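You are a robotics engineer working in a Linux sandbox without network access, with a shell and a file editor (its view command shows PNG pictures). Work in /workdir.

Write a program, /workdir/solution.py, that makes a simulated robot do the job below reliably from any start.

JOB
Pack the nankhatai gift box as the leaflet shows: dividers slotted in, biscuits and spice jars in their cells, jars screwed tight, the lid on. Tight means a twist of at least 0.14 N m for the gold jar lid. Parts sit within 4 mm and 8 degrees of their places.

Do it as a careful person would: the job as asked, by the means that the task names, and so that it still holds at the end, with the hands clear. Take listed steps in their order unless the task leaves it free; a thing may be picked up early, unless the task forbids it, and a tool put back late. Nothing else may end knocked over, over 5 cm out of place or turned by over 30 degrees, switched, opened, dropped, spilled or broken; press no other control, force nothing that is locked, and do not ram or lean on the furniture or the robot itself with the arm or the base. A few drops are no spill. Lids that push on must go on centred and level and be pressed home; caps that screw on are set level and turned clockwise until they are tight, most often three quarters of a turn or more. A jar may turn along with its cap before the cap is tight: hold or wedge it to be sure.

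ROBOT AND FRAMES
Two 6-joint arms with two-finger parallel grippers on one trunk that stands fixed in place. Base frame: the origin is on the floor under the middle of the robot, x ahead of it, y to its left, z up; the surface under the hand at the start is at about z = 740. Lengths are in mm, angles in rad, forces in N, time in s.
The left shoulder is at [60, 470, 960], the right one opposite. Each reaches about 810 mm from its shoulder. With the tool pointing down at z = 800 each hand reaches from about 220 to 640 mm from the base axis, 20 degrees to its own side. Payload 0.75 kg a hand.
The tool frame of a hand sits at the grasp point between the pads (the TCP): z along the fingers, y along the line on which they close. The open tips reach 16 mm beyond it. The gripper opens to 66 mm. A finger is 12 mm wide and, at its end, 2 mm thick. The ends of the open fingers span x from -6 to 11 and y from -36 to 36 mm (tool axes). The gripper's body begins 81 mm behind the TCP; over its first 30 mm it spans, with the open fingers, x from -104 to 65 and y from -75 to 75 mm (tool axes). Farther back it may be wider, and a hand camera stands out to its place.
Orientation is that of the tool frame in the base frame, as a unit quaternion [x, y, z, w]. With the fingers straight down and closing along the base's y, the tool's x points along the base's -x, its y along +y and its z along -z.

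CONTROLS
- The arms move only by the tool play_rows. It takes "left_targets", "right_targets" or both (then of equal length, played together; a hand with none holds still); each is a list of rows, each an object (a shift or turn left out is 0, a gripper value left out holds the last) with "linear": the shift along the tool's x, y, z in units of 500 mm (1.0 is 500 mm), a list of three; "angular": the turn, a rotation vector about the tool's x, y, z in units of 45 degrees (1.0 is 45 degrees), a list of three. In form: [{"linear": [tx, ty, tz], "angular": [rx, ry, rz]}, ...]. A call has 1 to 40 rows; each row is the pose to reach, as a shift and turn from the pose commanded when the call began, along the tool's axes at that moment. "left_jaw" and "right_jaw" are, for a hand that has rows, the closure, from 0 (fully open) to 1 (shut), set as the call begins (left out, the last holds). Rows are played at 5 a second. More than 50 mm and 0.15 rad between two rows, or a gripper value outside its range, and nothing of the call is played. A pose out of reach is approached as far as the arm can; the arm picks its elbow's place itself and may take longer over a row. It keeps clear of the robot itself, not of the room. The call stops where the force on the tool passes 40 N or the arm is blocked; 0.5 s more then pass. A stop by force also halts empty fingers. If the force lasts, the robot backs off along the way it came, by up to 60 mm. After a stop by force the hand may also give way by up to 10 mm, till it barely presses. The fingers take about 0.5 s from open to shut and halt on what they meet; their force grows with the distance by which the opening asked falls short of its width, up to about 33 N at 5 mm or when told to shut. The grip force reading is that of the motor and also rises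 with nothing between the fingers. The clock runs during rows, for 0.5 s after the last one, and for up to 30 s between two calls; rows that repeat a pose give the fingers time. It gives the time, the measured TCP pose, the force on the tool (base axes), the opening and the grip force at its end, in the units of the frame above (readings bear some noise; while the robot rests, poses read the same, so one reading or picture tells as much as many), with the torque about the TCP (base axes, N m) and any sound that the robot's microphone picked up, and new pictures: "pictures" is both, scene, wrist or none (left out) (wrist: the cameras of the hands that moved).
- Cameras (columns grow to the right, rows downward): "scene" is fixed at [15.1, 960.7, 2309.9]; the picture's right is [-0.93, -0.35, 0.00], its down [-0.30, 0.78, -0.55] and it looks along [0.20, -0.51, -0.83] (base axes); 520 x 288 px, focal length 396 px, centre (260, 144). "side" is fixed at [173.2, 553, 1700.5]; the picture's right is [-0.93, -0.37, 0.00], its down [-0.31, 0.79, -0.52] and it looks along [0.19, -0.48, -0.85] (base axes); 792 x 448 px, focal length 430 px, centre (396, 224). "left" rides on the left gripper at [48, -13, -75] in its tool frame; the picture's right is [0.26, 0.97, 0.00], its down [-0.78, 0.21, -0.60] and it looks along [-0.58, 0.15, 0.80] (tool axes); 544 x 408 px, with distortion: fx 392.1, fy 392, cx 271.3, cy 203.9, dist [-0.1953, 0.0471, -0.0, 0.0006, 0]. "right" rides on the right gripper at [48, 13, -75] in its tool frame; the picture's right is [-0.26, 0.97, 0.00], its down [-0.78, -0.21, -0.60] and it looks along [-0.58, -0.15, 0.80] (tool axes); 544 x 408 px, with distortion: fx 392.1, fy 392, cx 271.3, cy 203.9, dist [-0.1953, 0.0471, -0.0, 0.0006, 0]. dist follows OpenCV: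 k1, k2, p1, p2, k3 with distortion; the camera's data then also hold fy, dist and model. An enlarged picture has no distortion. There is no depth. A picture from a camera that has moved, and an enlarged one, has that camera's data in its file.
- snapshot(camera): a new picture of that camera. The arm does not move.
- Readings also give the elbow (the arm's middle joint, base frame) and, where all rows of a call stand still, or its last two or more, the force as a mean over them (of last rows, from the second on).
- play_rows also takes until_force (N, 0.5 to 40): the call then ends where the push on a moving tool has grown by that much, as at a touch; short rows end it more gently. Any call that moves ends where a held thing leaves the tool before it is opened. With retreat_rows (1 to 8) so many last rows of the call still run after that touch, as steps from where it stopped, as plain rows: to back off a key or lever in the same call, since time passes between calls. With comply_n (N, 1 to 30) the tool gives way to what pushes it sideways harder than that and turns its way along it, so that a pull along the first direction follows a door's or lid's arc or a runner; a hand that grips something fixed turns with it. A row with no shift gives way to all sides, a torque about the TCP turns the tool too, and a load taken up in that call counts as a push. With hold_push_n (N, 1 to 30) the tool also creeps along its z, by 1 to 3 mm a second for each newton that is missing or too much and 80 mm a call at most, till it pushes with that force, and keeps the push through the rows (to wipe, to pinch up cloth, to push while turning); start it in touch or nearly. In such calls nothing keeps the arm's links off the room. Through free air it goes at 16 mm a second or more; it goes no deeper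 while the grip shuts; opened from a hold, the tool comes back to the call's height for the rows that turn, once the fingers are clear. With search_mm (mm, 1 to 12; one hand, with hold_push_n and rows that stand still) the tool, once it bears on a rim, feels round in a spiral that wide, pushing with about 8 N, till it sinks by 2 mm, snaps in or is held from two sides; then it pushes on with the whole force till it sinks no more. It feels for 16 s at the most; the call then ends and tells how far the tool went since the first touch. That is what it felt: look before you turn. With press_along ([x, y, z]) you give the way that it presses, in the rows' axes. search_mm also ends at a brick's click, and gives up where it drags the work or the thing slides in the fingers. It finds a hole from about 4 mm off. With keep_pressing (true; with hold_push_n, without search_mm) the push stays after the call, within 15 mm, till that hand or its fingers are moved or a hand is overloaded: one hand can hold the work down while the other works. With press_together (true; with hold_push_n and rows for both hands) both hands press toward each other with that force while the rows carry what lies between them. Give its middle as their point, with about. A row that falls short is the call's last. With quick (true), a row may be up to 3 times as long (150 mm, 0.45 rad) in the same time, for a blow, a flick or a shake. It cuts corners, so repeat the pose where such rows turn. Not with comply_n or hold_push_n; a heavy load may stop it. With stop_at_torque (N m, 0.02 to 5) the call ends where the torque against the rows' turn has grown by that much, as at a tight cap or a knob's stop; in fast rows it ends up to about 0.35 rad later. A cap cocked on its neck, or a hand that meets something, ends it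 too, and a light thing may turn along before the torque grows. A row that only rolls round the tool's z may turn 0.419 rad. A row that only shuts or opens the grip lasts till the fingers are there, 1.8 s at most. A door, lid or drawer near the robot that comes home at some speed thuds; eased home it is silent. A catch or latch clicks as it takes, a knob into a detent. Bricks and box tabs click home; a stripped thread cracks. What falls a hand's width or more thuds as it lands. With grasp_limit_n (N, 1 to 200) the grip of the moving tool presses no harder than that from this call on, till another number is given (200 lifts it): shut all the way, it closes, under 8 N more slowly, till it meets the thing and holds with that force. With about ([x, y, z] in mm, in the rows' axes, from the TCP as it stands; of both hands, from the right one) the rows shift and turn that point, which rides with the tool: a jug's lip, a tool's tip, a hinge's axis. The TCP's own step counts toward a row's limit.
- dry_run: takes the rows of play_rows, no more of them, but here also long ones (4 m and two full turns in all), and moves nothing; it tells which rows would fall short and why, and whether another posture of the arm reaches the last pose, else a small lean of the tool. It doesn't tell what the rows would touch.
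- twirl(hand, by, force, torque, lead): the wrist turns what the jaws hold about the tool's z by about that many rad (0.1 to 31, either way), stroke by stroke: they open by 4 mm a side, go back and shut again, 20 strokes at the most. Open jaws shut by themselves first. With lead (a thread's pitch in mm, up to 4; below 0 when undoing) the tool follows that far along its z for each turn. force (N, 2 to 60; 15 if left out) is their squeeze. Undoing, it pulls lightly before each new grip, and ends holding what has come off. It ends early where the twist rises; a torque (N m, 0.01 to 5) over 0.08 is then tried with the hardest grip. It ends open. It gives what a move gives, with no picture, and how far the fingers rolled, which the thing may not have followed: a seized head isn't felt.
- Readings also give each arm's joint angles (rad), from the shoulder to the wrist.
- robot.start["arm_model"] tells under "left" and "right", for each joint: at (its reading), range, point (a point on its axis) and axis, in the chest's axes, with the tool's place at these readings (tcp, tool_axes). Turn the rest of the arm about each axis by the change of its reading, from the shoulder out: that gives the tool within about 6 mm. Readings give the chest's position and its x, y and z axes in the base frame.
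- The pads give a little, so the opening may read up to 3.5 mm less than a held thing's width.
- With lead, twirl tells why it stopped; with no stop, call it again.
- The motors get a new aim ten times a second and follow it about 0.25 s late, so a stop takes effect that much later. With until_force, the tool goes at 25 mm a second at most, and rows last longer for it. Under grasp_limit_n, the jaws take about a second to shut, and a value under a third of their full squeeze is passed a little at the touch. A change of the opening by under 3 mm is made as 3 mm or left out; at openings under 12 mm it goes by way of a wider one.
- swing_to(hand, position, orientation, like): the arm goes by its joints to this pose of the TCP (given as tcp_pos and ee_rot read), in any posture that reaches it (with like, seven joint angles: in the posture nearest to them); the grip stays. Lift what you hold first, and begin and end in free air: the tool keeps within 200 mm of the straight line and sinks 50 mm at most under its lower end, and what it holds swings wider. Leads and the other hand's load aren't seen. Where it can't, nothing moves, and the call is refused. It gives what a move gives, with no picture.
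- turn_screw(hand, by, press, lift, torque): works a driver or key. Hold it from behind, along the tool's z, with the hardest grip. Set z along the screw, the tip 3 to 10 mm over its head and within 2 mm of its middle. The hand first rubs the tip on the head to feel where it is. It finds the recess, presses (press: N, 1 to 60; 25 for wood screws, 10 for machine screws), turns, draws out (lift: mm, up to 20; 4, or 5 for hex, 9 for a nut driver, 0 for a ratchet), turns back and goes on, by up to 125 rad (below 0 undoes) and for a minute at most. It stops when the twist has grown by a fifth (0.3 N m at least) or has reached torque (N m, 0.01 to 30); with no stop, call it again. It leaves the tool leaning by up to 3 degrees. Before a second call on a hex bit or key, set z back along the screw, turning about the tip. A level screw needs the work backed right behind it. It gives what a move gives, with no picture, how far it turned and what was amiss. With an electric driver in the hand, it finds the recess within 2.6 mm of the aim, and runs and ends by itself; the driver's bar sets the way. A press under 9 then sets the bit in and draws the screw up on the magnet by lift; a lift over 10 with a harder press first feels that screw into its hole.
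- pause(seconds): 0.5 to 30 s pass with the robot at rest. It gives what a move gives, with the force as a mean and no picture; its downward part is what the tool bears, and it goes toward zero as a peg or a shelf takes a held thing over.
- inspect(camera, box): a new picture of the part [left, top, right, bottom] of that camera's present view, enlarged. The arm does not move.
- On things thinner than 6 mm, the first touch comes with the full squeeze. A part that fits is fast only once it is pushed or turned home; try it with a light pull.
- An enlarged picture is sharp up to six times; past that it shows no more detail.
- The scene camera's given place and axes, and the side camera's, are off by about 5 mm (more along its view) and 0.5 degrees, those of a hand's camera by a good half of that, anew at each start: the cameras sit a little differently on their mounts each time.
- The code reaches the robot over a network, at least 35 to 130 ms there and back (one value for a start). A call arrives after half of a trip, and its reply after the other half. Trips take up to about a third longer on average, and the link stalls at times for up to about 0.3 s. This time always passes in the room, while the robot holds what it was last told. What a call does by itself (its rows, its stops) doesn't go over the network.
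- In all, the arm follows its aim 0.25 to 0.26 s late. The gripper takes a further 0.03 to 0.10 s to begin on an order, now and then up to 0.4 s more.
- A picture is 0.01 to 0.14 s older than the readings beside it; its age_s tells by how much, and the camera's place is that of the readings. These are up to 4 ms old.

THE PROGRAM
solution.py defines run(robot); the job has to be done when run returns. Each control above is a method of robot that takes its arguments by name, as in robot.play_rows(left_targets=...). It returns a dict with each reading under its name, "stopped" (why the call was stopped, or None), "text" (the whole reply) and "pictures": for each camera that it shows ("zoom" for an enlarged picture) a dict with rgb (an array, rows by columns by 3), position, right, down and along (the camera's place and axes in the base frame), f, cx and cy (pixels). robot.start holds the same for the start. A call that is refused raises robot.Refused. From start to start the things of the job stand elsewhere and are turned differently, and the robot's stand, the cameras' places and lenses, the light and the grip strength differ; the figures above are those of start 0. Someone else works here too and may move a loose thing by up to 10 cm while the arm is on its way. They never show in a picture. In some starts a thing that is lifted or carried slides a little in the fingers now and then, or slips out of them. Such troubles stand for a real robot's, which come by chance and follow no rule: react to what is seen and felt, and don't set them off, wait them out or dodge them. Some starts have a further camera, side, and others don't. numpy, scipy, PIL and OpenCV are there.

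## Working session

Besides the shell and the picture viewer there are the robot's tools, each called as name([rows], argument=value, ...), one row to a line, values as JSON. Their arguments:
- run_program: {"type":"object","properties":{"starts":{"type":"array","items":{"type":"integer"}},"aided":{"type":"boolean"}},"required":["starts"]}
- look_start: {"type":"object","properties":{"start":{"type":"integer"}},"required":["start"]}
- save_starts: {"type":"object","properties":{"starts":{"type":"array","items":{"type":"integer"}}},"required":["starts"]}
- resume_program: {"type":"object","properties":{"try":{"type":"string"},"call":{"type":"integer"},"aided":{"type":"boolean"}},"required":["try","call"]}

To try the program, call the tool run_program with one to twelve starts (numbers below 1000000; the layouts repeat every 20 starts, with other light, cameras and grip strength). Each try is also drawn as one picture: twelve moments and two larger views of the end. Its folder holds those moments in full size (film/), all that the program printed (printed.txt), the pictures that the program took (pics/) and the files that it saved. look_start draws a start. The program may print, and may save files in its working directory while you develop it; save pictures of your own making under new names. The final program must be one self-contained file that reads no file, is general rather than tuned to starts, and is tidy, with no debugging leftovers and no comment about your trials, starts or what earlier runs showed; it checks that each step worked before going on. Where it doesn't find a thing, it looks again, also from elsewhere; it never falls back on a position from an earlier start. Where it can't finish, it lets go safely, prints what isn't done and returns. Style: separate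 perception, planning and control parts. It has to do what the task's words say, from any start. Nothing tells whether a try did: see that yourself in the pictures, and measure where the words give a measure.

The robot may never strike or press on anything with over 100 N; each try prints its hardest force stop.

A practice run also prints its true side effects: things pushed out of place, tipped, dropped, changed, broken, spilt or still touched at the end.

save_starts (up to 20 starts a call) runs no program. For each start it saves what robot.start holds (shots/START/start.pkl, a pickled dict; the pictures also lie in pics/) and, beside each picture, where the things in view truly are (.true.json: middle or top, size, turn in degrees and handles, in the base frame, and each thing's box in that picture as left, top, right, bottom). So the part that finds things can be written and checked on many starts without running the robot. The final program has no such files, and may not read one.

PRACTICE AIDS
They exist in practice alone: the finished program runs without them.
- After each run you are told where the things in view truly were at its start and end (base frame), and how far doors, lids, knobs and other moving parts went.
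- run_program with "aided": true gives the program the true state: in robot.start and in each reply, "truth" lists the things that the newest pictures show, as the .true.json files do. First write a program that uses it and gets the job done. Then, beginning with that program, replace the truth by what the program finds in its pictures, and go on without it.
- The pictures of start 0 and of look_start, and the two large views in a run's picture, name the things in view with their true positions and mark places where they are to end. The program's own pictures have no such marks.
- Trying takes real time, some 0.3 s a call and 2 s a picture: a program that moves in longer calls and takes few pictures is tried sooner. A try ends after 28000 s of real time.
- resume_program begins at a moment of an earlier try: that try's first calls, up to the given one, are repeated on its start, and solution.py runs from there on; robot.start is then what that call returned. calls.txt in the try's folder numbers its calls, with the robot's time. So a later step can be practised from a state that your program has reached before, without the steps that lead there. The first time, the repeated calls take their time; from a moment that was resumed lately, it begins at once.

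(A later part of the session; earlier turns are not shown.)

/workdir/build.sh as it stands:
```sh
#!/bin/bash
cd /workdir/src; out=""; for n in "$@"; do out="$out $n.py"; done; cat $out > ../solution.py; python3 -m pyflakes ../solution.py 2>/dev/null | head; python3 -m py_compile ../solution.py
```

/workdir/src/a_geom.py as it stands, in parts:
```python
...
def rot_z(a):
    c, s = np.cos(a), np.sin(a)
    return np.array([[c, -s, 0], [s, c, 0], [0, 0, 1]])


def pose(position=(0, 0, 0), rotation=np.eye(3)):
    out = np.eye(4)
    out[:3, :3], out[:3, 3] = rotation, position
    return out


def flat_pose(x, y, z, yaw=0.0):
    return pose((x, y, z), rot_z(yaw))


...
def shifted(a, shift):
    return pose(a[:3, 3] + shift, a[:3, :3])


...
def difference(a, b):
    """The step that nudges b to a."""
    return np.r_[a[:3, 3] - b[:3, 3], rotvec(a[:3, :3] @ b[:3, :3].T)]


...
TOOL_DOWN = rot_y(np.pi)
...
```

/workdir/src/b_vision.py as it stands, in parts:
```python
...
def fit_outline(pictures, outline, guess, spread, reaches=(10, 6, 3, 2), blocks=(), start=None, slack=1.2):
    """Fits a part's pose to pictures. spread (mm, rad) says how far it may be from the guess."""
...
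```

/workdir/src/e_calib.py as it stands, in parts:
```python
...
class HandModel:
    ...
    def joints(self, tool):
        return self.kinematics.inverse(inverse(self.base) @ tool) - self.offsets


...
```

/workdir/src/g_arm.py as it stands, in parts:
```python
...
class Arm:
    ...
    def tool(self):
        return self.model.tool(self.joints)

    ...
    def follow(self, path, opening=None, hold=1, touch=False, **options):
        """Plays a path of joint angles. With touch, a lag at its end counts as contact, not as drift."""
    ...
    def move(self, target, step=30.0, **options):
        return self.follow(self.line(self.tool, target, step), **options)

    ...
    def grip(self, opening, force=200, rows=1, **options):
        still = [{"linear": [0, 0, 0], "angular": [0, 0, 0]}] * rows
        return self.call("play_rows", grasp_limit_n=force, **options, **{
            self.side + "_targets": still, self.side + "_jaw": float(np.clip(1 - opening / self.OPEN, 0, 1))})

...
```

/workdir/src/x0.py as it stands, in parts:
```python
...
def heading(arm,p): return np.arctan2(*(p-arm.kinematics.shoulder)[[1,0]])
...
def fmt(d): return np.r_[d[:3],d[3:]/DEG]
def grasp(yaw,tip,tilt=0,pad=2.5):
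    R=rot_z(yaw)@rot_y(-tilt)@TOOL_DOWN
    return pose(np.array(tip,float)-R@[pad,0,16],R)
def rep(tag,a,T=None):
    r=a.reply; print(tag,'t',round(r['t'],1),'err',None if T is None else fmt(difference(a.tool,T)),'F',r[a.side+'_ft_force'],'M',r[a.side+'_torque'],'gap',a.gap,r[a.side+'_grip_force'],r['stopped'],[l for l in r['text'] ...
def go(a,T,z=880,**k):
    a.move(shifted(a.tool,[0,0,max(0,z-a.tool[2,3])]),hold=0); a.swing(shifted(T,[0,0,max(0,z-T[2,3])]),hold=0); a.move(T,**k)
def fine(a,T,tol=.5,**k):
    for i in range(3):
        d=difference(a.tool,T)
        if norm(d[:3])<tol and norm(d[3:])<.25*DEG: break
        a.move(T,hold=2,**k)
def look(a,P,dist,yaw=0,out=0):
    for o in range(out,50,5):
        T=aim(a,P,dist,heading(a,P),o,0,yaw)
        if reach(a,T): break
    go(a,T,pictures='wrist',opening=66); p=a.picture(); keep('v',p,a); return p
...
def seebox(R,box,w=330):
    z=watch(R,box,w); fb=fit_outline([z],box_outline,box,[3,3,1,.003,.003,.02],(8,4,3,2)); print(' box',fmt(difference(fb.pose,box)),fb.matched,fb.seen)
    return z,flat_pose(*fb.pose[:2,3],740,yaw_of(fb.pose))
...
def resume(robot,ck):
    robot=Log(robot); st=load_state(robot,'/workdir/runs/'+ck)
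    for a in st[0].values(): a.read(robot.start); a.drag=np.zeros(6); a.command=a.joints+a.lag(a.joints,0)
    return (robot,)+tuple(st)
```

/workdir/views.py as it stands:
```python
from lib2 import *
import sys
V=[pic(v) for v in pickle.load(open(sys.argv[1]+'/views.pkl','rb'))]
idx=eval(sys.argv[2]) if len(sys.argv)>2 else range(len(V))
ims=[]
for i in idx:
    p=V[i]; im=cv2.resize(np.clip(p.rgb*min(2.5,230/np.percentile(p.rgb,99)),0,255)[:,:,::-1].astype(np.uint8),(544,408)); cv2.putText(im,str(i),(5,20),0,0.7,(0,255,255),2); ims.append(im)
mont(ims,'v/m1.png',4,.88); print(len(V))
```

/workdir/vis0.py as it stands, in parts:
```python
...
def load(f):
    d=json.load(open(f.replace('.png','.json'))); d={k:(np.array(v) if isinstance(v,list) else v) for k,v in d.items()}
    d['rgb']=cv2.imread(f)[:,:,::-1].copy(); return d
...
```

```bash
cd /workdir; cat runs/017_start0/printed.txt | sed 's/ None \[\]//' | cut -c1-220; python3 views.py runs/017_start0
```

```text
 box [-0.24  0.54 -0.21  0.04 -0.03 -0.  ] 282 368
jar [-0.64 -0.12  0.16  0.01 -0.03 -0.14] 66 70
cap [-1.1   1.23  0.52  0.   -0.06  0.  ] 36 48
gripped t 329.6 err [-2.12  0.14 -1.74  0.36  0.3   0.17] F [0.0, -0.6, 1.1] M [-0.03, 0.1, 0.01] gap 41.6 9.5
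 in hand [ 1.17 -2.11  2.38  0.79  0.84 -0.01] 32 35 [0.88 0.61 1.44 0.06 1.09 2.92]
down 55 t 338.8 err [ 0.87  0.09  0.13 -0.06  0.01 -0.1 ] F [0.9, -0.1, 3.1] M [0.18, 0.19, -0.01] gap 41.4 9.8
down 47 t 340.2 err [ 0.3   0.55 -0.46  0.02 -0.03  0.  ] F [1.0, -0.5, 3.4] M [0.18, 0.17, -0.04] gap 41.4 9.8
down 41 t 341.4 err [ 0.44  0.62  0.64 -0.06 -0.11 -0.03] F [0.2, -1.4, 3.5] M [0.19, 0.19, -0.01] gap 41.4 9.8
down 35 t 342.7 err [ 0.31  0.41  2.63 -0.01 -0.01  0.3 ] F [-2.4, 4.5, 7.2] M [0.25, 0.14, -0.08] gap 41.4 10.0
[checkpoint cap0 after call 143]
turn 0.3 z -0.3 t 344.3 err [ 0.64 -0.7   2.44 -0.44 -0.07  0.39] F [-3.1, 2.8, 6.0] M [-0.04, -0.13, 0.03] gap 41.4 10.1
turn 0.6 z -0.4 t 346.0 err [ 0.34 -0.91  2.49 -0.45 -0.15  0.21] F [-1.3, 0.4, 6.1] M [0.01, 0.12, 0.07] gap 41.4 9.6
turn 0.9 z -0.6 t 348.1 err [ 0.19 -0.82  2.47 -0.12 -0.2   0.17] F [-4.5, 3.2, 3.6] M [-0.11, 0.01, 0.01] gap 41.4 10.3
turn 1.2 z -1.0 t 349.9 err [ 0.18 -1.24  2.22 -0.13 -0.27  0.55] F [-3.3, 2.4, 5.5] M [0.08, -0.04, 0.0] gap 41.4 9.7
turn 1.5 z -1.7 t 351.8 err [-0.26 -0.99  1.6  -0.38  0.04  0.16] F [0.5, -1.3, 6.2] M [0.21, 0.22, 0.0] gap 41.2 10.0
turn 1.8 z -2.2 t 353.4 err [-0.79 -0.49  1.29  0.14  0.07  0.1 ] F [-6.0, 4.8, 5.6] M [-0.13, -0.18, -0.02] gap 40.9 10.0
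turn 2.1 z -3.3 t 355.7 err [-0.85 -0.61  0.32 -0.2  -0.06  0.14] F [-1.6, 0.5, 5.5] M [0.16, 0.04, -0.01] gap 40.7 9.5
turn 2.4 z -3.4 t 357.3 err [-0.83 -0.11  0.37 -0.03 -0.04  0.28] F [-5.5, 6.1, 2.4] M [-0.28, -0.11, 0.02] gap 40.7 10.6
turn 2.7 z -3.5 t 359.0 err [-0.2   0.23  0.41  0.18  0.2   0.4 ] F [-3.6, 2.9, 1.3] M [-0.05, 0.07, 0.02] gap 40.7 9.8
turn 3.0 z -4.1 t 361.1 err [ 0.18  0.4  -0.04  0.04 -0.01  0.12] F [2.3, -3.6, 0.9] M [0.11, -0.01, 0.03] gap 40.5 9.8
turn 3.3 z -4.1 t 362.7 err [ 0.87  1.1   0.11  0.02 -0.01  0.96] F [-0.9, 1.5, 2.6] M [0.03, 0.09, 0.13] gap 40.1 8.8
turn 3.6 z -4.0 t 364.4 err [ 1.95  1.3   0.34 -0.1  -0.02  0.44] F [0.5, 1.1, 5.3] M [0.32, 0.17, 0.03] gap 40.1 9.5
turn 3.9 z -4.0 t 366.1 err [ 2.66  1.07  0.51 -0.08 -0.22  0.82] F [-4.0, 4.1, 2.7] M [-0.01, 0.13, 0.1] gap 40.1 10.1
turn 4.2 z -3.9 t 367.8 err [ 3.15  0.97  0.75 -0.11 -0.21  0.89] F [-1.2, 1.9, 2.1] M [-0.05, -0.07, 0.07] gap 40.1 9.8
turn 4.5 z -3.9 t 369.4 err [ 3.06  1.29  0.89 -0.07 -0.11  1.14] F [4.4, -3.3, 6.4] M [0.31, 0.18, 0.07] gap 40.1 10.3
turn 4.8 z -3.9 t 371.0 err [ 2.95  0.89  1.02 -0.14 -0.1   1.06] F [-1.7, 3.5, 3.4] M [-0.04, -0.21, 0.07] gap 40.1 9.7
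turn 5.1 z -3.8 t 372.7 err [ 2.85  0.79  1.27 -0.12 -0.12  0.87] F [-1.4, 3.5, 3.7] M [0.04, -0.11, 0.04] gap 40.1 10.0
turn 5.4 z -4.1 t 374.3 err [ 2.7  -0.04  1.1  -0.42 -0.28  0.71] F [3.5, -2.6, 5.7] M [0.3, 0.07, 0.0] gap 40.1 10.0
turn 5.7 z -3.6 t 376.1 err [ 1.91 -0.11  1.72 -0.38 -0.07  0.59] F [-0.2, 0.5, 3.3] M [-0.18, -0.2, 0.11] gap 40.1 10.0
 box [-0.86  0.32 -0.18  0.04 -0.04 -0.73] 277 367
jar [-0.33 -0.45  0.11  0.01 -0.01 -0.46] 64 70
cap [-2.99 -0.02  0.67 -0.02 -0.08 -0.  ] 30 48
gripped t 406.9 err [ 0.86  2.7  -1.29  0.31  0.06  0.47] F [-0.6, 0.0, 2.7] M [0.01, 0.14, 0.04] gap 40.5 19.3
 in hand [ 1.1  -1.61  2.9   0.75  0.47 -0.  ] 29 33 [0.94 0.78 1.13 0.06 1.24 2.93]
down 55 t 416.3 err [-0.08  0.03  0.65  0.1  -0.18  0.08] F [0.8, -1.0, 3.1] M [0.18, 0.17, 0.01] gap 40.5 19.8
down 47 t 417.7 err [-0.95 -0.36 -0.58  0.06 -0.    0.03] F [-1.5, 1.0, 2.9] M [0.22, 0.08, -0.02] gap 40.5 19.2
down 41 t 418.9 err [-0.58  0.03 -0.47  0.15 -0.05 -0.07] F [-1.6, 1.4, 2.5] M [0.27, 0.12, -0.03] gap 40.5 19.8
down 35 t 420.2 err [ 0.15 -0.9   2.11 -0.24 -0.19 -0.1 ] F [-2.9, 2.9, 5.8] M [0.28, 0.13, -0.04] gap 40.5 19.1
turn 0.3 z -0.1 t 421.8 err [ 0.42 -1.14  2.18 -0.42  0.18  0.04] F [-6.4, 6.5, 6.6] M [0.0, -0.2, 0.01] gap 40.5 19.8
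turn 0.6 z -0.2 t 423.4 err [ 0.62 -1.38  2.17 -0.39 -0.1   0.26] F [-4.1, 6.2, 5.0] M [-0.1, 0.07, 0.06] gap 40.5 19.8
turn 0.9 z -0.3 t 425.1 err [ 0.45 -1.59  2.24 -0.18 -0.14  0.13] F [-4.0, 4.9, 6.7] M [-0.11, 0.05, 0.03] gap 40.5 19.9
turn 1.2 z -0.7 t 426.7 err [ 0.82 -1.9   1.97 -0.39 -0.19  0.11] F [1.4, -0.6, 7.1] M [0.19, 0.11, -0.01] gap 40.5 19.8
turn 1.5 z -0.6 t 428.3 err [ 0.83 -1.87  2.2  -0.3  -0.04 -0.26] F [-1.3, 0.4, 6.4] M [0.12, 0.01, 0.02] gap 40.5 20.5
turn 1.8 z -0.7 t 429.9 err [ 0.83 -1.88  2.24 -0.34 -0.1   0.25] F [1.9, -3.2, 7.5] M [0.37, 0.27, 0.01] gap 40.5 19.8
turn 2.1 z -0.9 t 431.7 err [ 0.91 -1.9   2.19 -0.44 -0.19 -0.02] F [-1.3, 1.9, 7.5] M [0.24, 0.01, 0.01] gap 40.5 19.8
turn 2.4 z -1.1 t 433.4 err [ 0.82 -1.7   2.15 -0.39 -0.25  0.41] F [-3.6, 5.7, 5.3] M [-0.2, -0.07, 0.07] gap 40.5 19.2
turn 2.7 z -1.3 t 435.0 err [ 1.16 -0.97  2.09 -0.05 -0.03  0.14] F [1.7, -3.2, 7.1] M [0.07, 0.18, 0.05] gap 40.5 20.1
turn 3.0 z -1.1 t 436.6 err [ 0.76 -1.27  2.43 -0.07 -0.02 -0.08] F [2.9, -5.1, -1.7] M [0.14, 0.06, -0.01] gap 40.5 20.1
turn 3.3 z -1.0 t 438.2 err [ 0.22 -1.38  2.65 -0.37 -0.06  0.38] F [8.0, -10.7, -2.3] M [0.19, 0.27, 0.04] gap 40.5 19.5
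turn 3.6 z -1.3 t 439.9 err [ 0.24 -1.09  2.52 -0.24 -0.13  0.42] F [-5.8, 6.6, 6.0] M [-0.15, 0.06, 0.1] gap 40.5 19.7
turn 3.9 z -1.4 t 441.6 err [ 0.42 -1.18  2.54 -0.37 -0.04  0.01] F [0.4, -1.2, 6.4] M [0.29, 0.18, -0.01] gap 40.5 20.2
turn 4.2 z -2.0 t 443.3 err [ 0.53 -1.4   2.12 -0.24 -0.22  0.1 ] F [-2.2, 4.7, 5.4] M [0.17, 0.09, -0.02] gap 40.5 19.9
turn 4.5 z -2.3 t 444.9 err [ 0.99 -1.58  1.92 -0.51 -0.09 -0.26] F [1.5, -2.1, 4.3] M [0.27, 0.09, -0.01] gap 40.1 18.5
turn 4.8 z -2.5 t 446.5 err [ 0.82 -1.69  1.88 -0.3  -0.13  0.23] F [-5.5, 6.8, 4.1] M [-0.24, -0.17, 0.07] gap 40.1 18.8
turn 5.1 z -2.7 t 448.2 err [ 1.04 -1.49  1.85 -0.14 -0.15 -0.1 ] F [-2.7, 3.4, 4.6] M [-0.02, -0.09, 0.02] gap 40.1 18.6
turn 5.4 z -2.8 t 449.8 err [ 1.02 -1.67  1.86 -0.24 -0.01 -0.03] F [5.0, -8.9, -0.2] M [0.27, 0.08, 0.03] gap 40.1 17.9
turn 5.7 z -2.8 t 451.6 err [ 0.81 -1.69  2.01 -0.34 -0.14  0.05] F [6.6, -10.8, -2.1] M [0.15, 0.21, 0.05] gap 40.1 19.0
 box [ 0.1   0.01 -0.2   0.04 -0.05 -0.03] 276 367
jar [ 0.23 -1.62  0.12 -0.01 -0.02  0.31] 55 70
cap [-0.17  1.75  0.64 -0.06 -0.08  0.  ] 30 48
gripped t 482.9 err [ 1.11 -1.18 -0.08 -0.15  0.23  0.44] F [-0.3, -0.6, 5.2] M [-0.08, -0.14, 0.01] gap 40.3 32.6
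 in hand [ 0.09 -0.13  1.5  -0.31 -0.2   0.  ] 30 33 [1.01 1.05 0.62 0.06 1.48 2.94]
down 55 t 492.7 err [ 0.35  0.56  1.07  0.04  0.18 -0.04] F [0.1, -1.5, 1.5] M [0.19, 0.21, 0.02] gap 40.3 32.9
down 47 t 494.1 err [ 0.33  0.77 -1.1   0.05  0.03 -0.03] F [1.9, -3.0, 2.2] M [0.2, 0.17, -0.04] gap 40.3 32.8
down 41 t 495.4 err [ 0.23  0.57  0.21  0.15 -0.04 -0.15] F [-1.9, 3.2, 3.1] M [0.1, 0.2, -0.02] gap 40.3 33.0
down 35 t 496.6 err [ 0.11  0.17  2.42  0.07 -0.13 -0.02] F [-5.9, 9.9, 4.6] M [0.13, 0.17, -0.03] gap 40.3 33.0
turn 0.3 z -0.4 t 498.3 err [ 1.17 -1.21  2.2  -0.3  -0.01  0.21] F [7.7, -10.1, 8.1] M [0.3, 0.07, 0.02] gap 40.3 33.1
turn 0.6 z 0.1 t 499.9 err [ 0.39 -0.54  2.8  -0.24 -0.27  0.07] F [12.0, -17.7, -3.1] M [0.26, 0.07, 0.03] gap 40.3 33.3
turn 0.9 z -0.2 t 501.5 err [ 1.09 -0.63  2.63 -0.2  -0.17  0.51] F [-7.5, 13.2, 3.7] M [-0.11, -0.09, 0.05] gap 40.3 32.4
turn 1.2 z -0.5 t 503.1 err [ 1.47 -0.92  2.44 -0.39 -0.11  0.55] F [7.6, -10.8, 8.5] M [0.27, 0.15, 0.0] gap 40.3 33.3
turn 1.5 z -0.6 t 504.8 err [ 1.57 -1.14  2.51 -0.4  -0.26  0.45] F [-0.7, 4.1, 6.0] M [0.09, 0.0, -0.01] gap 40.3 33.2
turn 1.8 z -0.7 t 506.4 err [ 1.59 -0.72  2.55 -0.16 -0.09  0.26] F [2.1, -1.6, 5.4] M [0.08, 0.03, 0.03] gap 40.3 32.9
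turn 2.1 z 0.4 t 508.2 err [ 1.68 -0.23  3.79 -0.28 -0.14  0.46] F [7.6, -12.5, -3.3] M [0.21, 0.15, 0.0] gap 40.3 33.0
turn 2.4 z -1.2 t 509.8 err [ 1.48 -0.33  2.35 -0.26 -0.26  0.45] F [-1.5, 4.4, 6.0] M [-0.11, -0.11, 0.05] gap 40.3 32.9
turn 2.7 z -1.3 t 511.5 err [ 1.08 -0.5   2.43 -0.23  0.14  0.58] F [-7.0, 12.3, 4.1] M [-0.28, -0.17, 0.05] gap 40.3 33.1
turn 3.0 z -1.3 t 513.1 err [ 0.78 -0.84  2.54 -0.26 -0.29  0.4 ] F [8.7, -14.6, 2.9] M [0.16, 0.29, 0.03] gap 40.3 32.6
turn 3.3 z -1.4 t 514.7 err [ 0.39 -0.62  2.57 -0.15 -0.13  0.28] F [-8.7, 13.1, 4.9] M [-0.27, -0.15, 0.07] gap 40.3 32.4
turn 3.6 z -2.0 t 516.4 err [ 0.28 -0.92  2.1  -0.2  -0.1   0.18] F [6.6, -8.5, 10.6] M [0.22, 0.21, 0.05] gap 40.3 32.2
turn 3.9 z -2.1 t 518.1 err [-0.01 -1.02  2.14 -0.14 -0.04  0.79] F [2.2, -3.9, 6.5] M [0.03, 0.19, 0.01] gap 40.3 32.3
turn 4.2 z -2.2 t 519.8 err [-0.51 -1.22  2.19 -0.14 -0.08  0.66] F [1.5, -3.8, 7.6] M [0.25, 0.23, 0.05] gap 40.1 32.6
turn 4.5 z -2.3 t 521.4 err [-0.72 -1.12  2.23 -0.17 -0.07  0.4 ] F [0.9, -2.0, 5.9] M [0.18, 0.21, 0.03] gap 40.1 32.1
turn 4.8 z -2.4 t 523.0 err [-0.71 -1.12  2.28 -0.12 -0.09  0.53] F [-3.4, 5.0, 4.5] M [-0.02, 0.03, 0.07] gap 40.1 32.4
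turn 5.1 z -2.6 t 524.7 err [-0.71 -1.23  2.24 -0.11 -0.19  0.47] F [2.2, -5.1, 7.1] M [0.15, 0.15, 0.03] gap 40.1 32.7
turn 5.4 z -2.7 t 526.3 err [-0.51 -1.22  2.27 -0.13 -0.11  0.51] F [-1.5, -0.1, 5.8] M [0.02, 0.1, 0.02] gap 40.1 31.9
turn 5.7 z -3.1 t 528.1 err [-0.13 -1.12  2.09 -0.3  -0.04  0.34] F [2.2, -5.3, 7.4] M [0.13, 0.24, 0.02] gap 40.1 32.3
 box [ 0.06 -0.22 -0.21  0.04 -0.04 -0.05] 276 367
25
```

```bash
cd /workdir; tail -1 runs/017_start0/calls.txt; cat > src/x7.py <<'EOF'
DOWN=pose(rotation=TOOL_DOWN)
def run(robot):
    robot,A,cal,T0,box=resume(robot,'017_start0/ck_cap0.pkl'); L,R=A['left'],A['right']
    L.move(shifted(L.tool,[0,0,20])); z,box=seebox(R,box)
    for k in range(3):
        x=(-62.5,0,62.5)[k]
        J=box@flat_pose(x,0,6.3+35); p=look(L,J[:3,3]+[0,0,12],150)
        f=fit_outline([p],cap_outline,J,[3,3,3,.005,.005,.02],(20,8,4,2)); print('cap',fmt(difference(f.pose,J)),f.matched,f.seen)
        P=flat_pose(*f.pose[:2,3],J[2,3],heading(L,J[:3,3])+2.9); G=grasp(0,(0,0,2),pad=0); U=P@G
        go(L,shifted(U,[0,0,30]),opening=54); L.move(U,step=8); fine(L,U); rep('at',L,U); L.grip(0,(20,20,30)[k]); rep('gripped',L,U)
        z0=L.tool[2,3]; hi=0; U=shifted(U,[0,0,-2.5])
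        for j in range(1,29):
            V=shifted(U,[0,0,-.2*j*3/6.28*0])@pose((0,0,0),rot_z(.2*j))
            L.follow([L.model.joints(V)],touch=True,hold=1); rep('turn %.1f z %.1f'%(.2*j,L.tool[2,3]-z0),L,V)
            hi+=abs(L.reply['left_torque'][2])>.17
            if abs(L.reply['left_torque'][2])>.45 or hi>3 or L.reply['stopped']: break
        L.grip(52); L.move(shifted(L.tool,[0,0,90]))
        go(L,pose([330,300,900],TOOL_DOWN)); z,box=seebox(R,box)
EOF
./build.sh a_geom b_vision c_parts e_calib g_arm dev x0 x7
```

```text
322 544.4 s inspect
```

resume_program(try="017_start0", call=322)

```text
start 0: the program ran to its end; ended at 715 s after 117 calls; force stops 0; side effects: none; picture: runs/018_start0/film.png
truly, at the start (base frame, mm): gift box middle [434.0, 25.0, 753.0], turned -77.0 degrees; long divider middle [480.0, 300.0, 758.0], turned -90.0 degrees; long divider middle [520.0, 300.0, 758.0], turned -90.0 degrees; short divider middle [560.0, 300.0, 758.0], turned -90.0 degrees; short divider middle [600.0, 300.0, 758.0], turned -90.0 degrees; square saffron jar middle [415.0, 373.0, 770.0], turned -23.0 degrees; square pistachio jar middle [429.0, 249.0, 770.0], turned -77.0 degrees; square clove jar middle [518.0, 474.0, 762.0], turned 68.0 degrees; cardamom biscuit case middle [315.0, -338.0, 764.0], turned 177.0 degrees; rose biscuit case middle [288.0, -155.0, 764.0], turned -90.0 degrees; cocoa biscuit case middle [375.0, -438.0, 756.0], turned -171.0 degrees; cocoa biscuit case middle [360.0, -158.0, 764.0], turned 47.0 degrees; rose biscuit case middle [387.0, -337.0, 764.0], turned -90.0 degrees; cardamom biscuit case middle [317.0, -255.0, 764.0], turned -90.0 degrees; gift box lid middle [532.0, -255.0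, 786.0], turned -90.0 degrees; gold jar lid middle [328.0, 417.0, 754.0], turned -39.0 degrees
truly, at the end (base frame, mm): gift box middle [318.0, 64.0, 753.0], turned -112.0 degrees; long divider middle [344.0, 53.0, 756.0], turned -112.0 degrees; long divider middle [291.0, 75.0, 756.0], turned -112.0 degrees; short divider middle [306.0, 35.0, 756.0], turned -22.0 degrees; short divider middle [329.0, 93.0, 756.0], turned -22.0 degrees; square saffron jar middle [337.0, 121.0, 768.0], turned -117.0 degrees; square pistachio jar middle [315.0, 68.0, 769.0], turned -22.0 degrees; square clove jar middle [292.0, 5.0, 768.0], turned -29.0 degrees; cardamom biscuit case middle [315.0, -338.0, 764.0], turned 177.0 degrees; rose biscuit case middle [288.0, -155.0, 764.0], turned -90.0 degrees; cocoa biscuit case middle [375.0, -438.0, 756.0], turned -171.0 degrees; cocoa biscuit case middle [360.0, -158.0, 764.0], turned 47.0 degrees; rose biscuit case middle [387.0, -337.0, 764.0], turned -90.0 degrees; cardamom biscuit case middle [317.0, -255.0, 764.0], turned -90.0 degrees; gift box lid middle [532.0, -255.0, 786.0], turned -90.0 degrees; gold jar lid middle [337.0, 121.0, 787.0], turned 66.0 degrees
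ne []
turn 2.0 z -2.7 t 680.2 err [ 0.26  0.53 -1.22  0.12  0.06  0.22] F [0.4, 0.7, 1.2] M [0.1, 0.14, -0.01] gap 0.0 26.1 None []
turn 2.2 z -1.3 t 681.5 err [ 0.16  0.52  0.19  0.01 -0.08  0.05] F [4.5, -6.6, -4.9] M [0.01, -0.01, 0.01] gap 0.0 25.6 None []
turn 2.4 z 0.4 t 682.7 err [ 1.06 -0.7   1.91 -0.04 -0.21  0.34] F [-5.9, 9.2, 1.1] M [-0.01, 0.08, 0.04] gap 0.0 25.9 None []
turn 2.6 z -2.1 t 683.9 err [ 0.24 -0.49 -0.62 -0.18 -0.13 -0.07] F [10.6, -17.3, -2.9] M [0.25, 0.09, -0.04] gap 0.0 25.8 None []
turn 2.8 z 0.9 t 685.1 err [ 0.54 -0.79  2.37 -0.22 -0.07 -0.06] F [-4.1, 7.6, -1.5] M [-0.22, -0.1, 0.0] gap 0.0 25.8 None []
turn 3.0 z -1.3 t 686.4 err [ 0.27  0.51  0.21  0.17 -0.11  0.11] F [3.1, -5.0, 1.3] M [0.18, 0.21, -0.02] gap 0.0 25.7 None []
turn 3.2 z -3.4 t 687.6 err [ 0.08  1.14 -1.9   0.35  0.1   0.15] F [-6.5, 9.5, 0.5] M [-0.11, 0.04, 0.06] gap 0.0 25.7 None []
turn 3.4 z 0.4 t 688.8 err [ 0.55 -0.71  1.91 -0.17 -0.29 -0.05] F [11.0, -16.9, -3.2] M [0.23, 0.1, 0.02] gap 0.0 26.3 None []
turn 3.6 z -1.0 t 690.1 err [-0.34 -0.08  0.48 -0.   -0.03  0.21] F [1.1, -2.3, 3.0] M [0.16, 0.02, 0.02] gap 0.0 25.6 None []
turn 3.8 z -1.5 t 691.3 err [ 0.67 -0.07 -0.02  0.19  0.05  0.12] F [-7.7, 12.6, -0.1] M [-0.15, -0.19, 0.03] gap 0.0 25.6 None []
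turn 4.0 z -0.2 t 692.5 err [ 1.36  0.21  1.31  0.02 -0.19  0.4 ] F [10.0, -16.7, -3.4] M [0.24, 0.06, -0.03] gap 0.0 25.6 None []
turn 4.2 z -0.7 t 693.7 err [ 1.06  0.21  0.81  0.07 -0.13  0.26] F [8.7, -14.4, -0.9] M [0.25, 0.11, -0.04] gap 0.0 25.9 None []
turn 4.4 z -0.4 t 695.0 err [ 0.66 -0.08  1.09  0.   -0.09  0.2 ] F [4.5, -7.5, -3.4] M [0.07, -0.03, -0.01] gap 0.0 25.3 None []
turn 4.6 z 0.1 t 696.2 err [ 0.36 -0.4   1.61 -0.02 -0.23 -0.06] F [8.0, -13.2, -3.2] M [0.24, 0.09, 0.03] gap 0.0 25.5 None []
turn 4.8 z -1.3 t 697.5 err [ 0.15 -0.07  0.17 -0.    0.02 -0.03] F [-3.9, 5.6, 1.3] M [-0.03, -0.1, -0.01] gap 0.0 25.8 None []
turn 5.0 z -1.5 t 698.8 err [ 0.56  0.32 -0.01  0.04 -0.06  0.25] F [5.1, -7.1, -1.2] M [0.05, 0.08, 0.02] gap 0.0 25.5 None []
turn 5.2 z -0.7 t 700.0 err [ 0.46  0.12  0.79  0.07 -0.01  0.26] F [-2.2, 2.7, -2.4] M [-0.08, -0.11, 0.03] gap 0.0 25.9 None []
turn 5.4 z -1.0 t 701.2 err [ 0.04 -0.38  0.46 -0.14  0.    0.17] F [4.3, -8.0, -3.3] M [0.01, -0.08, 0.03] gap 0.0 26.3 None []
turn 5.6 z -1.0 t 702.5 err [ 0.15 -0.29  0.49 -0.08 -0.12  0.11] F [3.9, -7.4, 1.2] M [0.11, 0.15, 0.01] gap 0.0 26.1 None []
 box [ 1.81  2.69 -0.21 -0.05  0.03 -1.49] 21 374
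```

```bash
cd /workdir; cat runs/018_start0/printed.txt | sed 's/ None \[\]//; s/ t [0-9.]* / /; s/F \[[^]]*\]//' | cut -c1-220
```

```text
 box [-0.5   0.19 -0.27  0.05 -0.04 -0.81] 279 367
cap [-1.85  3.52  6.31 -0.01 -0.04 -0.  ] 46 48
at err [-0.41  1.61 -2.23  0.33  0.31 -0.19]  M [0.03, -0.05, -0.05] gap 54.0 0.0
gripped err [-0.22  1.09 -2.33  0.26  0.21  0.07]  M [0.08, 0.13, 0.01] gap 40.7 18.6
turn 0.2 z -0.0 err [ 0.72 -0.05  0.17 -0.12 -0.05  0.57]  M [0.25, 0.17, -0.01] gap 40.7 19.7
turn 0.4 z -0.1 err [ 1.25  0.31  0.11  0.02 -0.29  0.69]  M [0.04, 0.14, 0.04] gap 40.7 18.9
turn 0.6 z -0.3 err [ 1.71  0.56 -0.14 -0.18 -0.    0.64]  M [0.21, 0.06, 0.01] gap 40.7 19.1
turn 0.8 z -0.3 err [ 1.82  0.95 -0.13 -0.08 -0.04  0.62]  M [-0.03, -0.05, 0.11] gap 40.7 19.6
turn 1.0 z 0.1 err [ 2.14  1.35  0.29 -0.02 -0.09  1.17]  M [-0.16, 0.01, 0.19] gap 40.7 19.4
turn 1.2 z 0.0 err [1.25 1.37 0.18 0.08 0.02 1.59]  M [-0.17, -0.26, 0.22] gap 40.7 19.7
turn 1.4 z -0.3 err [ 1.32  0.85 -0.13 -0.12 -0.07  2.1 ]  M [-0.05, 0.13, 0.25] gap 40.7 19.6
turn 1.6 z -0.3 err [ 0.83  0.93 -0.11 -0.08 -0.16  1.76]  M [-0.22, -0.22, 0.22] gap 40.7 19.4
 box [-0.5   0.37 -0.34 -0.03  0.03 -0.17] 15 367
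cap [ 9.39  0.2   1.46  0.01  0.04 -0.  ] 10 48
at err [ 3.85 -4.82  9.56 -1.36 -0.96  0.28]  M [-0.37, 0.46, -0.01] gap 53.5 0.1
gripped err [ -9.14   1.06 -16.81   1.58   0.78  -0.87]  M [0.25, 0.18, -0.02] gap 0.0 9.6
turn 0.2 z 0.1 err [ -9.27   1.02 -14.19   1.39   1.23  -0.89]  M [-0.18, -0.18, 0.02] gap 0.0 10.0
turn 0.4 z 0.2 err [ -9.46   0.99 -14.15   1.5    1.02  -1.05]  M [-0.17, -0.05, 0.03] gap 0.0 9.4
turn 0.6 z 0.2 err [ -9.44   1.08 -14.14   1.59   0.97  -1.11]  M [0.25, 0.12, -0.01] gap 0.0 9.4
turn 0.8 z -3.8 err [ -7.     6.73 -18.1    2.15   1.26  -0.31]  M [0.16, 0.18, 0.0] gap 0.0 9.0
turn 1.0 z -4.1 err [ -6.52   7.14 -18.42   2.06   1.37  -0.48]  M [0.18, 0.13, -0.03] gap 0.0 9.3
turn 1.2 z -4.7 err [ -6.12   7.35 -19.03   2.03   1.41  -0.26]  M [-0.06, 0.02, 0.07] gap 0.0 9.1
turn 1.4 z -4.8 err [ -6.12   7.65 -19.13   2.04   1.38  -0.12]  M [-0.06, 0.0, 0.03] gap 0.0 9.4
turn 1.6 z -5.3 err [ -6.41   7.35 -19.62   2.17   1.41  -0.37]  M [-0.21, -0.15, 0.1] gap 0.0 9.4
turn 1.8 z -5.8 err [ -6.32   7.14 -20.12   2.09   1.32  -0.41]  M [-0.18, -0.19, 0.03] gap 0.0 9.1
turn 2.0 z -5.7 err [ -6.79   8.15 -20.     2.35   1.39  -0.42]  M [-0.13, -0.11, 0.04] gap 0.0 9.6
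turn 2.2 z -6.5 err [ -6.89   8.96 -20.8    2.39   1.48  -0.34]  M [0.19, 0.15, -0.01] gap 0.0 8.9
turn 2.4 z -6.9 err [ -6.68   9.26 -21.2    2.44   1.47  -0.37]  M [-0.01, -0.04, 0.03] gap 0.0 9.4
turn 2.6 z -7.0 err [ -7.19   8.86 -21.31   2.39   1.54  -0.4 ]  M [-0.11, -0.09, 0.0] gap 0.0 9.5
turn 2.8 z -6.8 err [ -7.38   8.97 -21.11   2.47   1.6   -0.59]  M [-0.07, -0.05, -0.01] gap 0.0 9.3
turn 3.0 z -7.0 err [ -7.77   9.18 -21.32   2.56   1.68  -0.37]  M [-0.13, -0.09, 0.05] gap 0.0 9.0
turn 3.2 z -7.8 err [ -7.88   9.29 -22.13   2.52   1.77  -0.5 ]  M [-0.1, -0.15, -0.02] gap 0.0 9.5
turn 3.4 z -7.9 err [ -8.08   9.19 -22.23   2.52   1.73  -0.43]  M [-0.12, -0.17, -0.03] gap 0.0 9.6
turn 3.6 z -8.1 err [ -7.97   9.3  -22.43   2.61   1.81  -0.56]  M [0.25, 0.12, -0.04] gap 0.0 9.8
turn 3.8 z -8.2 err [ -8.17   9.6  -22.53   2.64   1.85  -0.66]  M [0.21, 0.12, 0.0] gap 0.0 8.9
turn 4.0 z -8.3 err [ -8.17   9.71 -22.64   2.68   1.91  -0.32]  M [0.2, 0.12, -0.03] gap 0.0 9.8
turn 4.2 z -8.3 err [ -8.45  10.01 -22.62   2.8    1.91  -0.78]  M [0.15, 0.03, 0.0] gap 0.0 9.6
turn 4.4 z -8.6 err [ -7.77   9.28 -22.91   2.64   1.7   -0.62]  M [0.25, 0.11, -0.04] gap 0.0 9.1
turn 4.6 z -8.7 err [ -8.07   9.72 -23.04   2.71   1.99  -0.36]  M [0.11, 0.08, -0.02] gap 0.0 9.0
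turn 4.8 z -9.1 err [ -7.35  10.39 -23.39   2.82   1.71  -0.41]  M [-0.05, 0.03, 0.05] gap 0.0 9.2
turn 5.0 z -9.5 err [ -7.66  10.3  -23.81   2.75   1.8   -0.51]  M [0.01, -0.07, -0.01] gap 0.0 9.4
turn 5.2 z -9.6 err [ -7.85  10.2  -23.91   2.82   1.81  -0.41]  M [0.11, 0.0, -0.04] gap 0.0 9.4
turn 5.4 z -9.5 err [ -8.46  10.41 -23.82   2.8    1.88  -0.47]  M [0.09, 0.04, 0.0] gap 0.0 9.1
turn 5.6 z -9.6 err [ -8.46  10.32 -23.93   2.81   1.98  -0.44]  M [0.18, 0.06, -0.01] gap 0.0 9.5
 box [ 0.87  2.87  0.22  0.    0.   -0.86] 19 372
cap [-6.94  1.15 -4.62 -0.   -0.01  0.  ] 6 48
at err [-1.24  0.56 -0.79 -0.03  0.42 -0.07]  M [0.16, 0.03, -0.04] gap 54.0 0.0
gripped err [-0.95  0.88 -1.02 -0.05  0.58 -0.07]  M [0.22, 0.07, -0.04] gap 0.0 25.9
turn 0.2 z -0.6 err [ 1.96  0.29  0.85  0.01 -0.42  0.25]  M [0.18, 0.16, 0.02] gap 0.0 25.8
turn 0.4 z -1.3 err [ 0.64 -0.77  0.16 -0.14  0.01 -0.12]  M [0.06, -0.07, 0.0] gap 0.0 26.1
turn 0.6 z -3.5 err [ 0.16  0.93 -2.01  0.11  0.02 -0.15]  M [-0.2, -0.15, 0.03] gap 0.0 25.8
turn 0.8 z 2.3 err [ 1.33 -1.01  3.79 -0.4  -0.32 -0.18]  M [-0.06, -0.13, 0.0] gap 0.0 25.8
turn 1.0 z 1.5 err [ 0.67 -0.5   3.   -0.   -0.18  0.01]  M [0.17, 0.04, -0.02] gap 0.0 26.2
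turn 1.2 z -2.5 err [ 0.25 -0.57 -1.03 -0.01  0.01  0.15]  M [-0.06, -0.09, -0.03] gap 0.0 25.8
turn 1.4 z -2.6 err [ 0.15 -0.28 -1.12 -0.03 -0.02  0.03]  M [-0.05, -0.08, -0.01] gap 0.0 25.6
turn 1.6 z 0.3 err [ 0.65 -0.91  1.81 -0.17 -0.28  0.2 ]  M [0.0, 0.03, 0.03] gap 0.0 26.2
turn 1.8 z -0.7 err [ 0.55  0.43  0.78 -0.03  0.01  0.01]  M [0.28, 0.12, -0.01] gap 0.0 25.8
turn 2.0 z -2.7 err [ 0.26  0.53 -1.22  0.12  0.06  0.22]  M [0.1, 0.14, -0.01] gap 0.0 26.1
turn 2.2 z -1.3 err [ 0.16  0.52  0.19  0.01 -0.08  0.05]  M [0.01, -0.01, 0.01] gap 0.0 25.6
turn 2.4 z 0.4 err [ 1.06 -0.7   1.91 -0.04 -0.21  0.34]  M [-0.01, 0.08, 0.04] gap 0.0 25.9
turn 2.6 z -2.1 err [ 0.24 -0.49 -0.62 -0.18 -0.13 -0.07]  M [0.25, 0.09, -0.04] gap 0.0 25.8
turn 2.8 z 0.9 err [ 0.54 -0.79  2.37 -0.22 -0.07 -0.06]  M [-0.22, -0.1, 0.0] gap 0.0 25.8
turn 3.0 z -1.3 err [ 0.27  0.51  0.21  0.17 -0.11  0.11]  M [0.18, 0.21, -0.02] gap 0.0 25.7
turn 3.2 z -3.4 err [ 0.08  1.14 -1.9   0.35  0.1   0.15]  M [-0.11, 0.04, 0.06] gap 0.0 25.7
turn 3.4 z 0.4 err [ 0.55 -0.71  1.91 -0.17 -0.29 -0.05]  M [0.23, 0.1, 0.02] gap 0.0 26.3
turn 3.6 z -1.0 err [-0.34 -0.08  0.48 -0.   -0.03  0.21]  M [0.16, 0.02, 0.02] gap 0.0 25.6
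turn 3.8 z -1.5 err [ 0.67 -0.07 -0.02  0.19  0.05  0.12]  M [-0.15, -0.19, 0.03] gap 0.0 25.6
turn 4.0 z -0.2 err [ 1.36  0.21  1.31  0.02 -0.19  0.4 ]  M [0.24, 0.06, -0.03] gap 0.0 25.6
turn 4.2 z -0.7 err [ 1.06  0.21  0.81  0.07 -0.13  0.26]  M [0.25, 0.11, -0.04] gap 0.0 25.9
turn 4.4 z -0.4 err [ 0.66 -0.08  1.09  0.   -0.09  0.2 ]  M [0.07, -0.03, -0.01] gap 0.0 25.3
turn 4.6 z 0.1 err [ 0.36 -0.4   1.61 -0.02 -0.23 -0.06]  M [0.24, 0.09, 0.03] gap 0.0 25.5
turn 4.8 z -1.3 err [ 0.15 -0.07  0.17 -0.    0.02 -0.03]  M [-0.03, -0.1, -0.01] gap 0.0 25.8
turn 5.0 z -1.5 err [ 0.56  0.32 -0.01  0.04 -0.06  0.25]  M [0.05, 0.08, 0.02] gap 0.0 25.5
turn 5.2 z -0.7 err [ 0.46  0.12  0.79  0.07 -0.01  0.26]  M [-0.08, -0.11, 0.03] gap 0.0 25.9
turn 5.4 z -1.0 err [ 0.04 -0.38  0.46 -0.14  0.    0.17]  M [0.01, -0.08, 0.03] gap 0.0 26.3
turn 5.6 z -1.0 err [ 0.15 -0.29  0.49 -0.08 -0.12  0.11]  M [0.11, 0.15, 0.01] gap 0.0 26.1
 box [ 1.81  2.69 -0.21 -0.05  0.03 -1.49] 21 374
```

```bash
cd /workdir; python3 views.py runs/018_start0; cp v/m1.png v/m2.png; python3 views.py runs/017_start0 "[7,15,23,24]"
```

```text
7
25
```

View /workdir/v/m2.png

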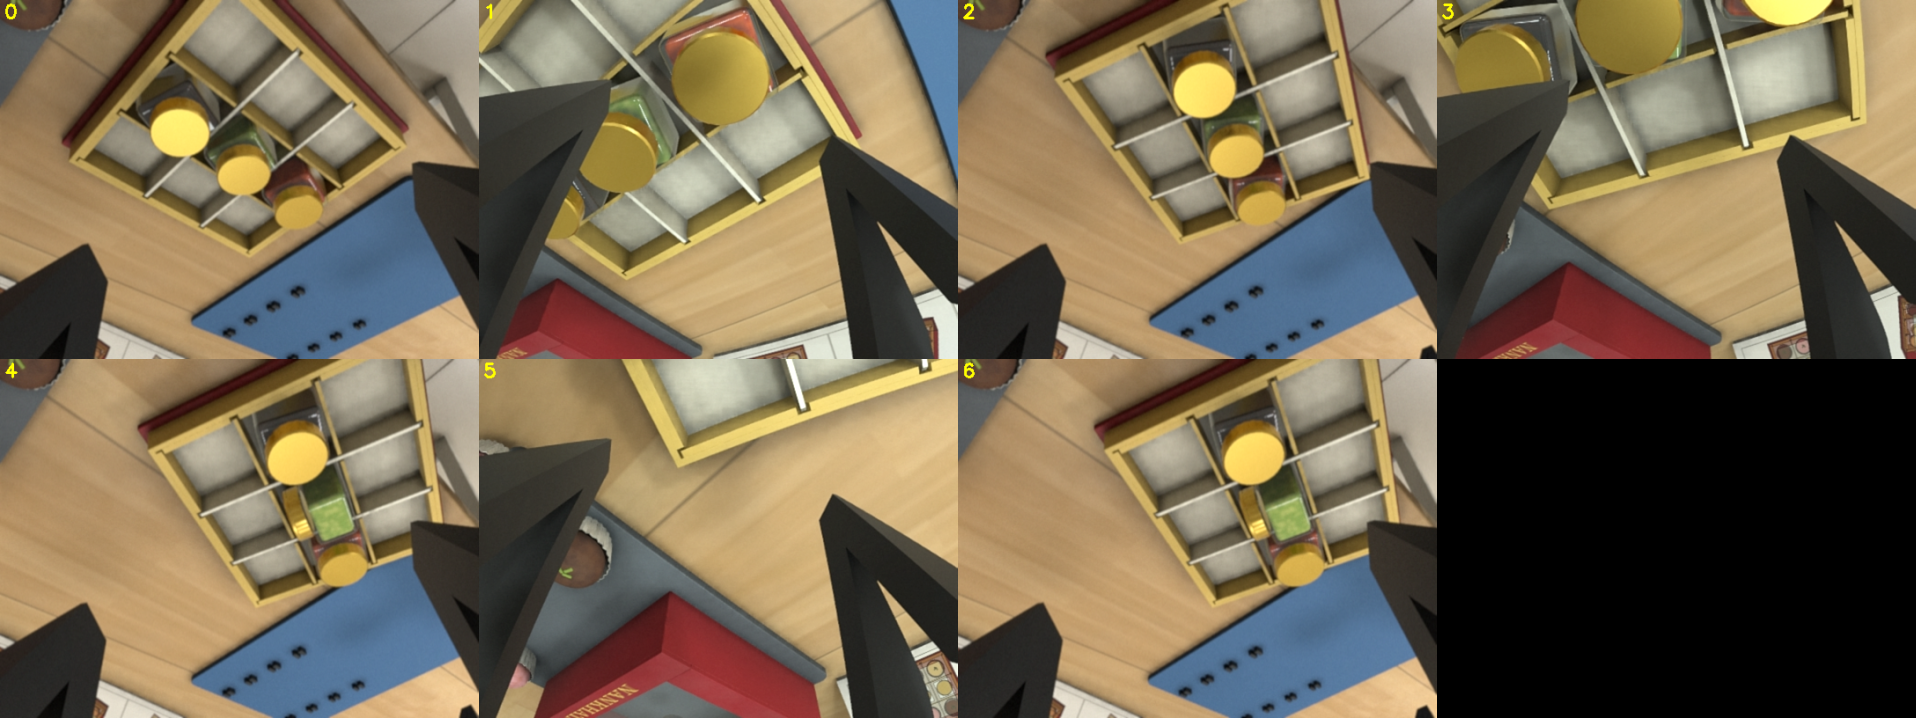

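```bash
cd /workdir; python3 - <<'EOF'
import pickle,numpy as np
np.set_printoptions(precision=0,suppress=True,linewidth=220)
T=pickle.load(open('truth_all.pkl','rb'))
print(type(T), list(T.keys())[:3] if isinstance(T,dict) else len(T))
t0=T[0] if not isinstance(T[0],dict) else list(T[0].values())
print(t0[0]); print([t['name'] for t in t0])
EOF
```

```text
<class 'dict'> [0, 1, 2]
{'name': 'gift box', 'centre': [434.0, 25.0, 753.0], 'size': [212.0, 197.0, 27.0], 'yaw': -77.0, 'tilt': 0, 'foot_top_z': [740.0, 767.0], 'box': [-17, -24, 272, 199]}
['gift box', 'long divider', 'long divider', 'short divider', 'short divider', 'square saffron jar', 'square pistachio jar', 'square clove jar', 'cardamom biscuit case', 'rose biscuit case', 'cocoa biscuit case', 'cocoa biscuit case', 'rose biscuit case', 'cardamom biscuit case', 'gift box lid', 'gold jar lid']
```

```bash
cd /workdir; python3 - <<'EOF'
import pickle,numpy as np
T=pickle.load(open('truth_all.pkl','rb'))
for s in range(20):
    def g(n): return [(int(t['centre'][0]),int(t['centre'][1]),int(t['yaw'])) for t in T[s] if n in t['name'] and (n!='gift box' or t['name']==n)]
    f=lambda L,y=False:' '.join('%d,%d'%a[:2]+('/%d'%a[2] if y else '') for a in L)
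    print(s,'box',f(g('gift box'),1),'| lid',f(g('box lid'),1),'| div',f(g('divider'),1),'| jar',f(g('square')),'| cap',f(g('gold')),'| bis',f(g('biscuit')))
EOF
```

```text
0 box 434,25/-77 | lid 532,-255/-90 | div 480,300/-90 520,300/-90 560,300/-90 600,300/-90 | jar 415,373 429,249 518,474 | cap 328,417 | bis 315,-338 288,-155 375,-438 360,-158 387,-337 317,-255
1 box 498,-83/-93 | lid 532,-355/-90 | div 490,185/-94 530,182/-94 570,180/-94 610,177/-94 | jar 443,233 371,91 333,306 | cap 558,393 | bis 335,-536 300,-246 317,-437 387,-273 494,-531 317,-355
2 box 524,40/177 | lid 532,-255/-90 | div 480,300/-90 520,300/-90 560,300/-90 600,300/-90 | jar 310,452 433,212 413,289 | cap 485,453 | bis 388,-284 277,-144 342,-363 387,-173 445,-425 295,-272
3 box 513,-26/83 | lid 542,-359/-86 | div 480,250/-90 520,250/-90 560,250/-90 600,250/-90 | jar 419,258 410,170 458,409 | cap 359,401 | bis 305,-487 282,-222 326,-391 392,-225 391,-341 324,-309
4 box 554,-53/-89 | lid 632,-305/-90 | div 582,232/-89 622,233/-89 662,234/-89 702,235/-89 | jar 458,238 514,150 398,401 | cap 622,449 | bis 487,-305 378,-190 426,-474 487,-223 487,-387 405,-327
5 box 494,73/-164 | lid 532,-205/-90 | div 490,344/-91 530,343/-91 570,342/-91 610,341/-91 | jar 420,346 445,268 331,353 | cap 299,504 | bis 387,-205 317,-123 348,-299 387,-123 295,-374 317,-205
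6 box 494,45/-94 | lid 532,-255/-90 | div 480,300/-90 520,300/-90 560,300/-90 600,300/-90 | jar 324,454 433,207 401,445 | cap 330,380 | bis 296,-253 307,-135 303,-372 387,-173 387,-337 457,-415
7 box 467,108/-97 | lid 533,-155/-87 | div 480,400/-90 520,400/-90 560,400/-90 600,400/-90 | jar 332,574 401,265 435,541 | cap 513,551 | bis 315,-157 306,-71 322,-247 385,-80 392,-244 488,-340
8 box 433,73/-159 | lid 532,-205/-90 | div 480,350/-90 520,350/-90 560,350/-90 600,350/-90 | jar 396,354 410,270 316,346 | cap 385,499 | bis 387,-205 317,-123 294,-298 387,-123 445,-373 317,-205
9 box 495,24/-88 | lid 546,-244/-92 | div 480,300/-90 520,300/-90 560,300/-90 600,300/-90 | jar 394,353 400,185 435,446 | cap 298,364 | bis 401,-239 334,-155 401,-324 404,-157 426,-434 331,-237
10 box 486,-90/-81 | lid 532,-355/-90 | div 480,200/-90 520,200/-90 560,200/-90 600,200/-90 | jar 431,272 421,85 450,353 | cap 344,298 | bis 334,-339 317,-273 485,-511 387,-273 387,-437 356,-523
11 box 452,110/-11 | lid 545,-127/178 | div 480,400/-90 520,400/-90 560,400/-90 600,400/-90 | jar 449,578 391,298 410,480 | cap 330,480 | bis 307,-234 291,-70 318,-311 387,-73 496,-339 317,-155
12 box 466,42/-86 | lid 554,-335/-76 | div 480,300/-90 520,300/-90 560,300/-90 600,300/-90 | jar 367,318 418,238 435,398 | cap 311,450 | bis 387,-255 317,-173 385,-349 431,-136 317,-439 317,-255
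13 box 465,86/-90 | lid 530,-193/-94 | div 480,350/-90 520,350/-90 560,350/-90 600,350/-90 | jar 428,346 292,331 410,430 | cap 299,407 | bis 385,-183 321,-97 301,-278 391,-101 382,-373 294,-181
14 box 454,-60/-178 | lid 532,-305/-90 | div 476,240/-91 516,239/-91 556,238/-91 596,237/-91 | jar 296,401 421,144 457,402 | cap 382,343 | bis 467,-456 306,-230 385,-419 393,-247 310,-482 317,-305
15 box 597,98/-90 | lid 586,-207/-94 | div 530,350/-90 570,350/-90 610,350/-90 650,350/-90 | jar 361,507 463,294 483,369 | cap 485,473 | bis 442,-196 378,-109 356,-309 448,-115 520,-361 372,-191
16 box 533,95/6 | lid 582,-205/-90 | div 530,350/-90 570,350/-90 610,350/-90 650,350/-90 | jar 385,505 326,418 460,430 | cap 544,499 | bis 349,-325 331,-129 502,-368 437,-123 437,-287 367,-205
17 box 454,-64/14 | lid 589,-343/-92 | div 530,200/-90 570,200/-90 610,200/-90 650,200/-90 | jar 469,248 460,120 547,353 | cap 473,405 | bis 444,-338 376,-254 423,-529 446,-256 402,-428 374,-336
18 box 595,75/-90 | lid 643,-149/-91 | div 580,350/-90 620,350/-90 660,350/-90 700,350/-90 | jar 617,500 500,218 533,382 | cap 401,374 | bis 507,-384 379,-139 420,-380 487,-123 638,-316 404,-284
19 box 477,35/-94 | lid 531,-236/-89 | div 480,300/-90 520,300/-90 560,300/-90 600,300/-90 | jar 403,379 424,197 316,438 | cap 399,454 | bis 386,-239 315,-158 441,-404 385,-157 347,-373 313,-260
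```

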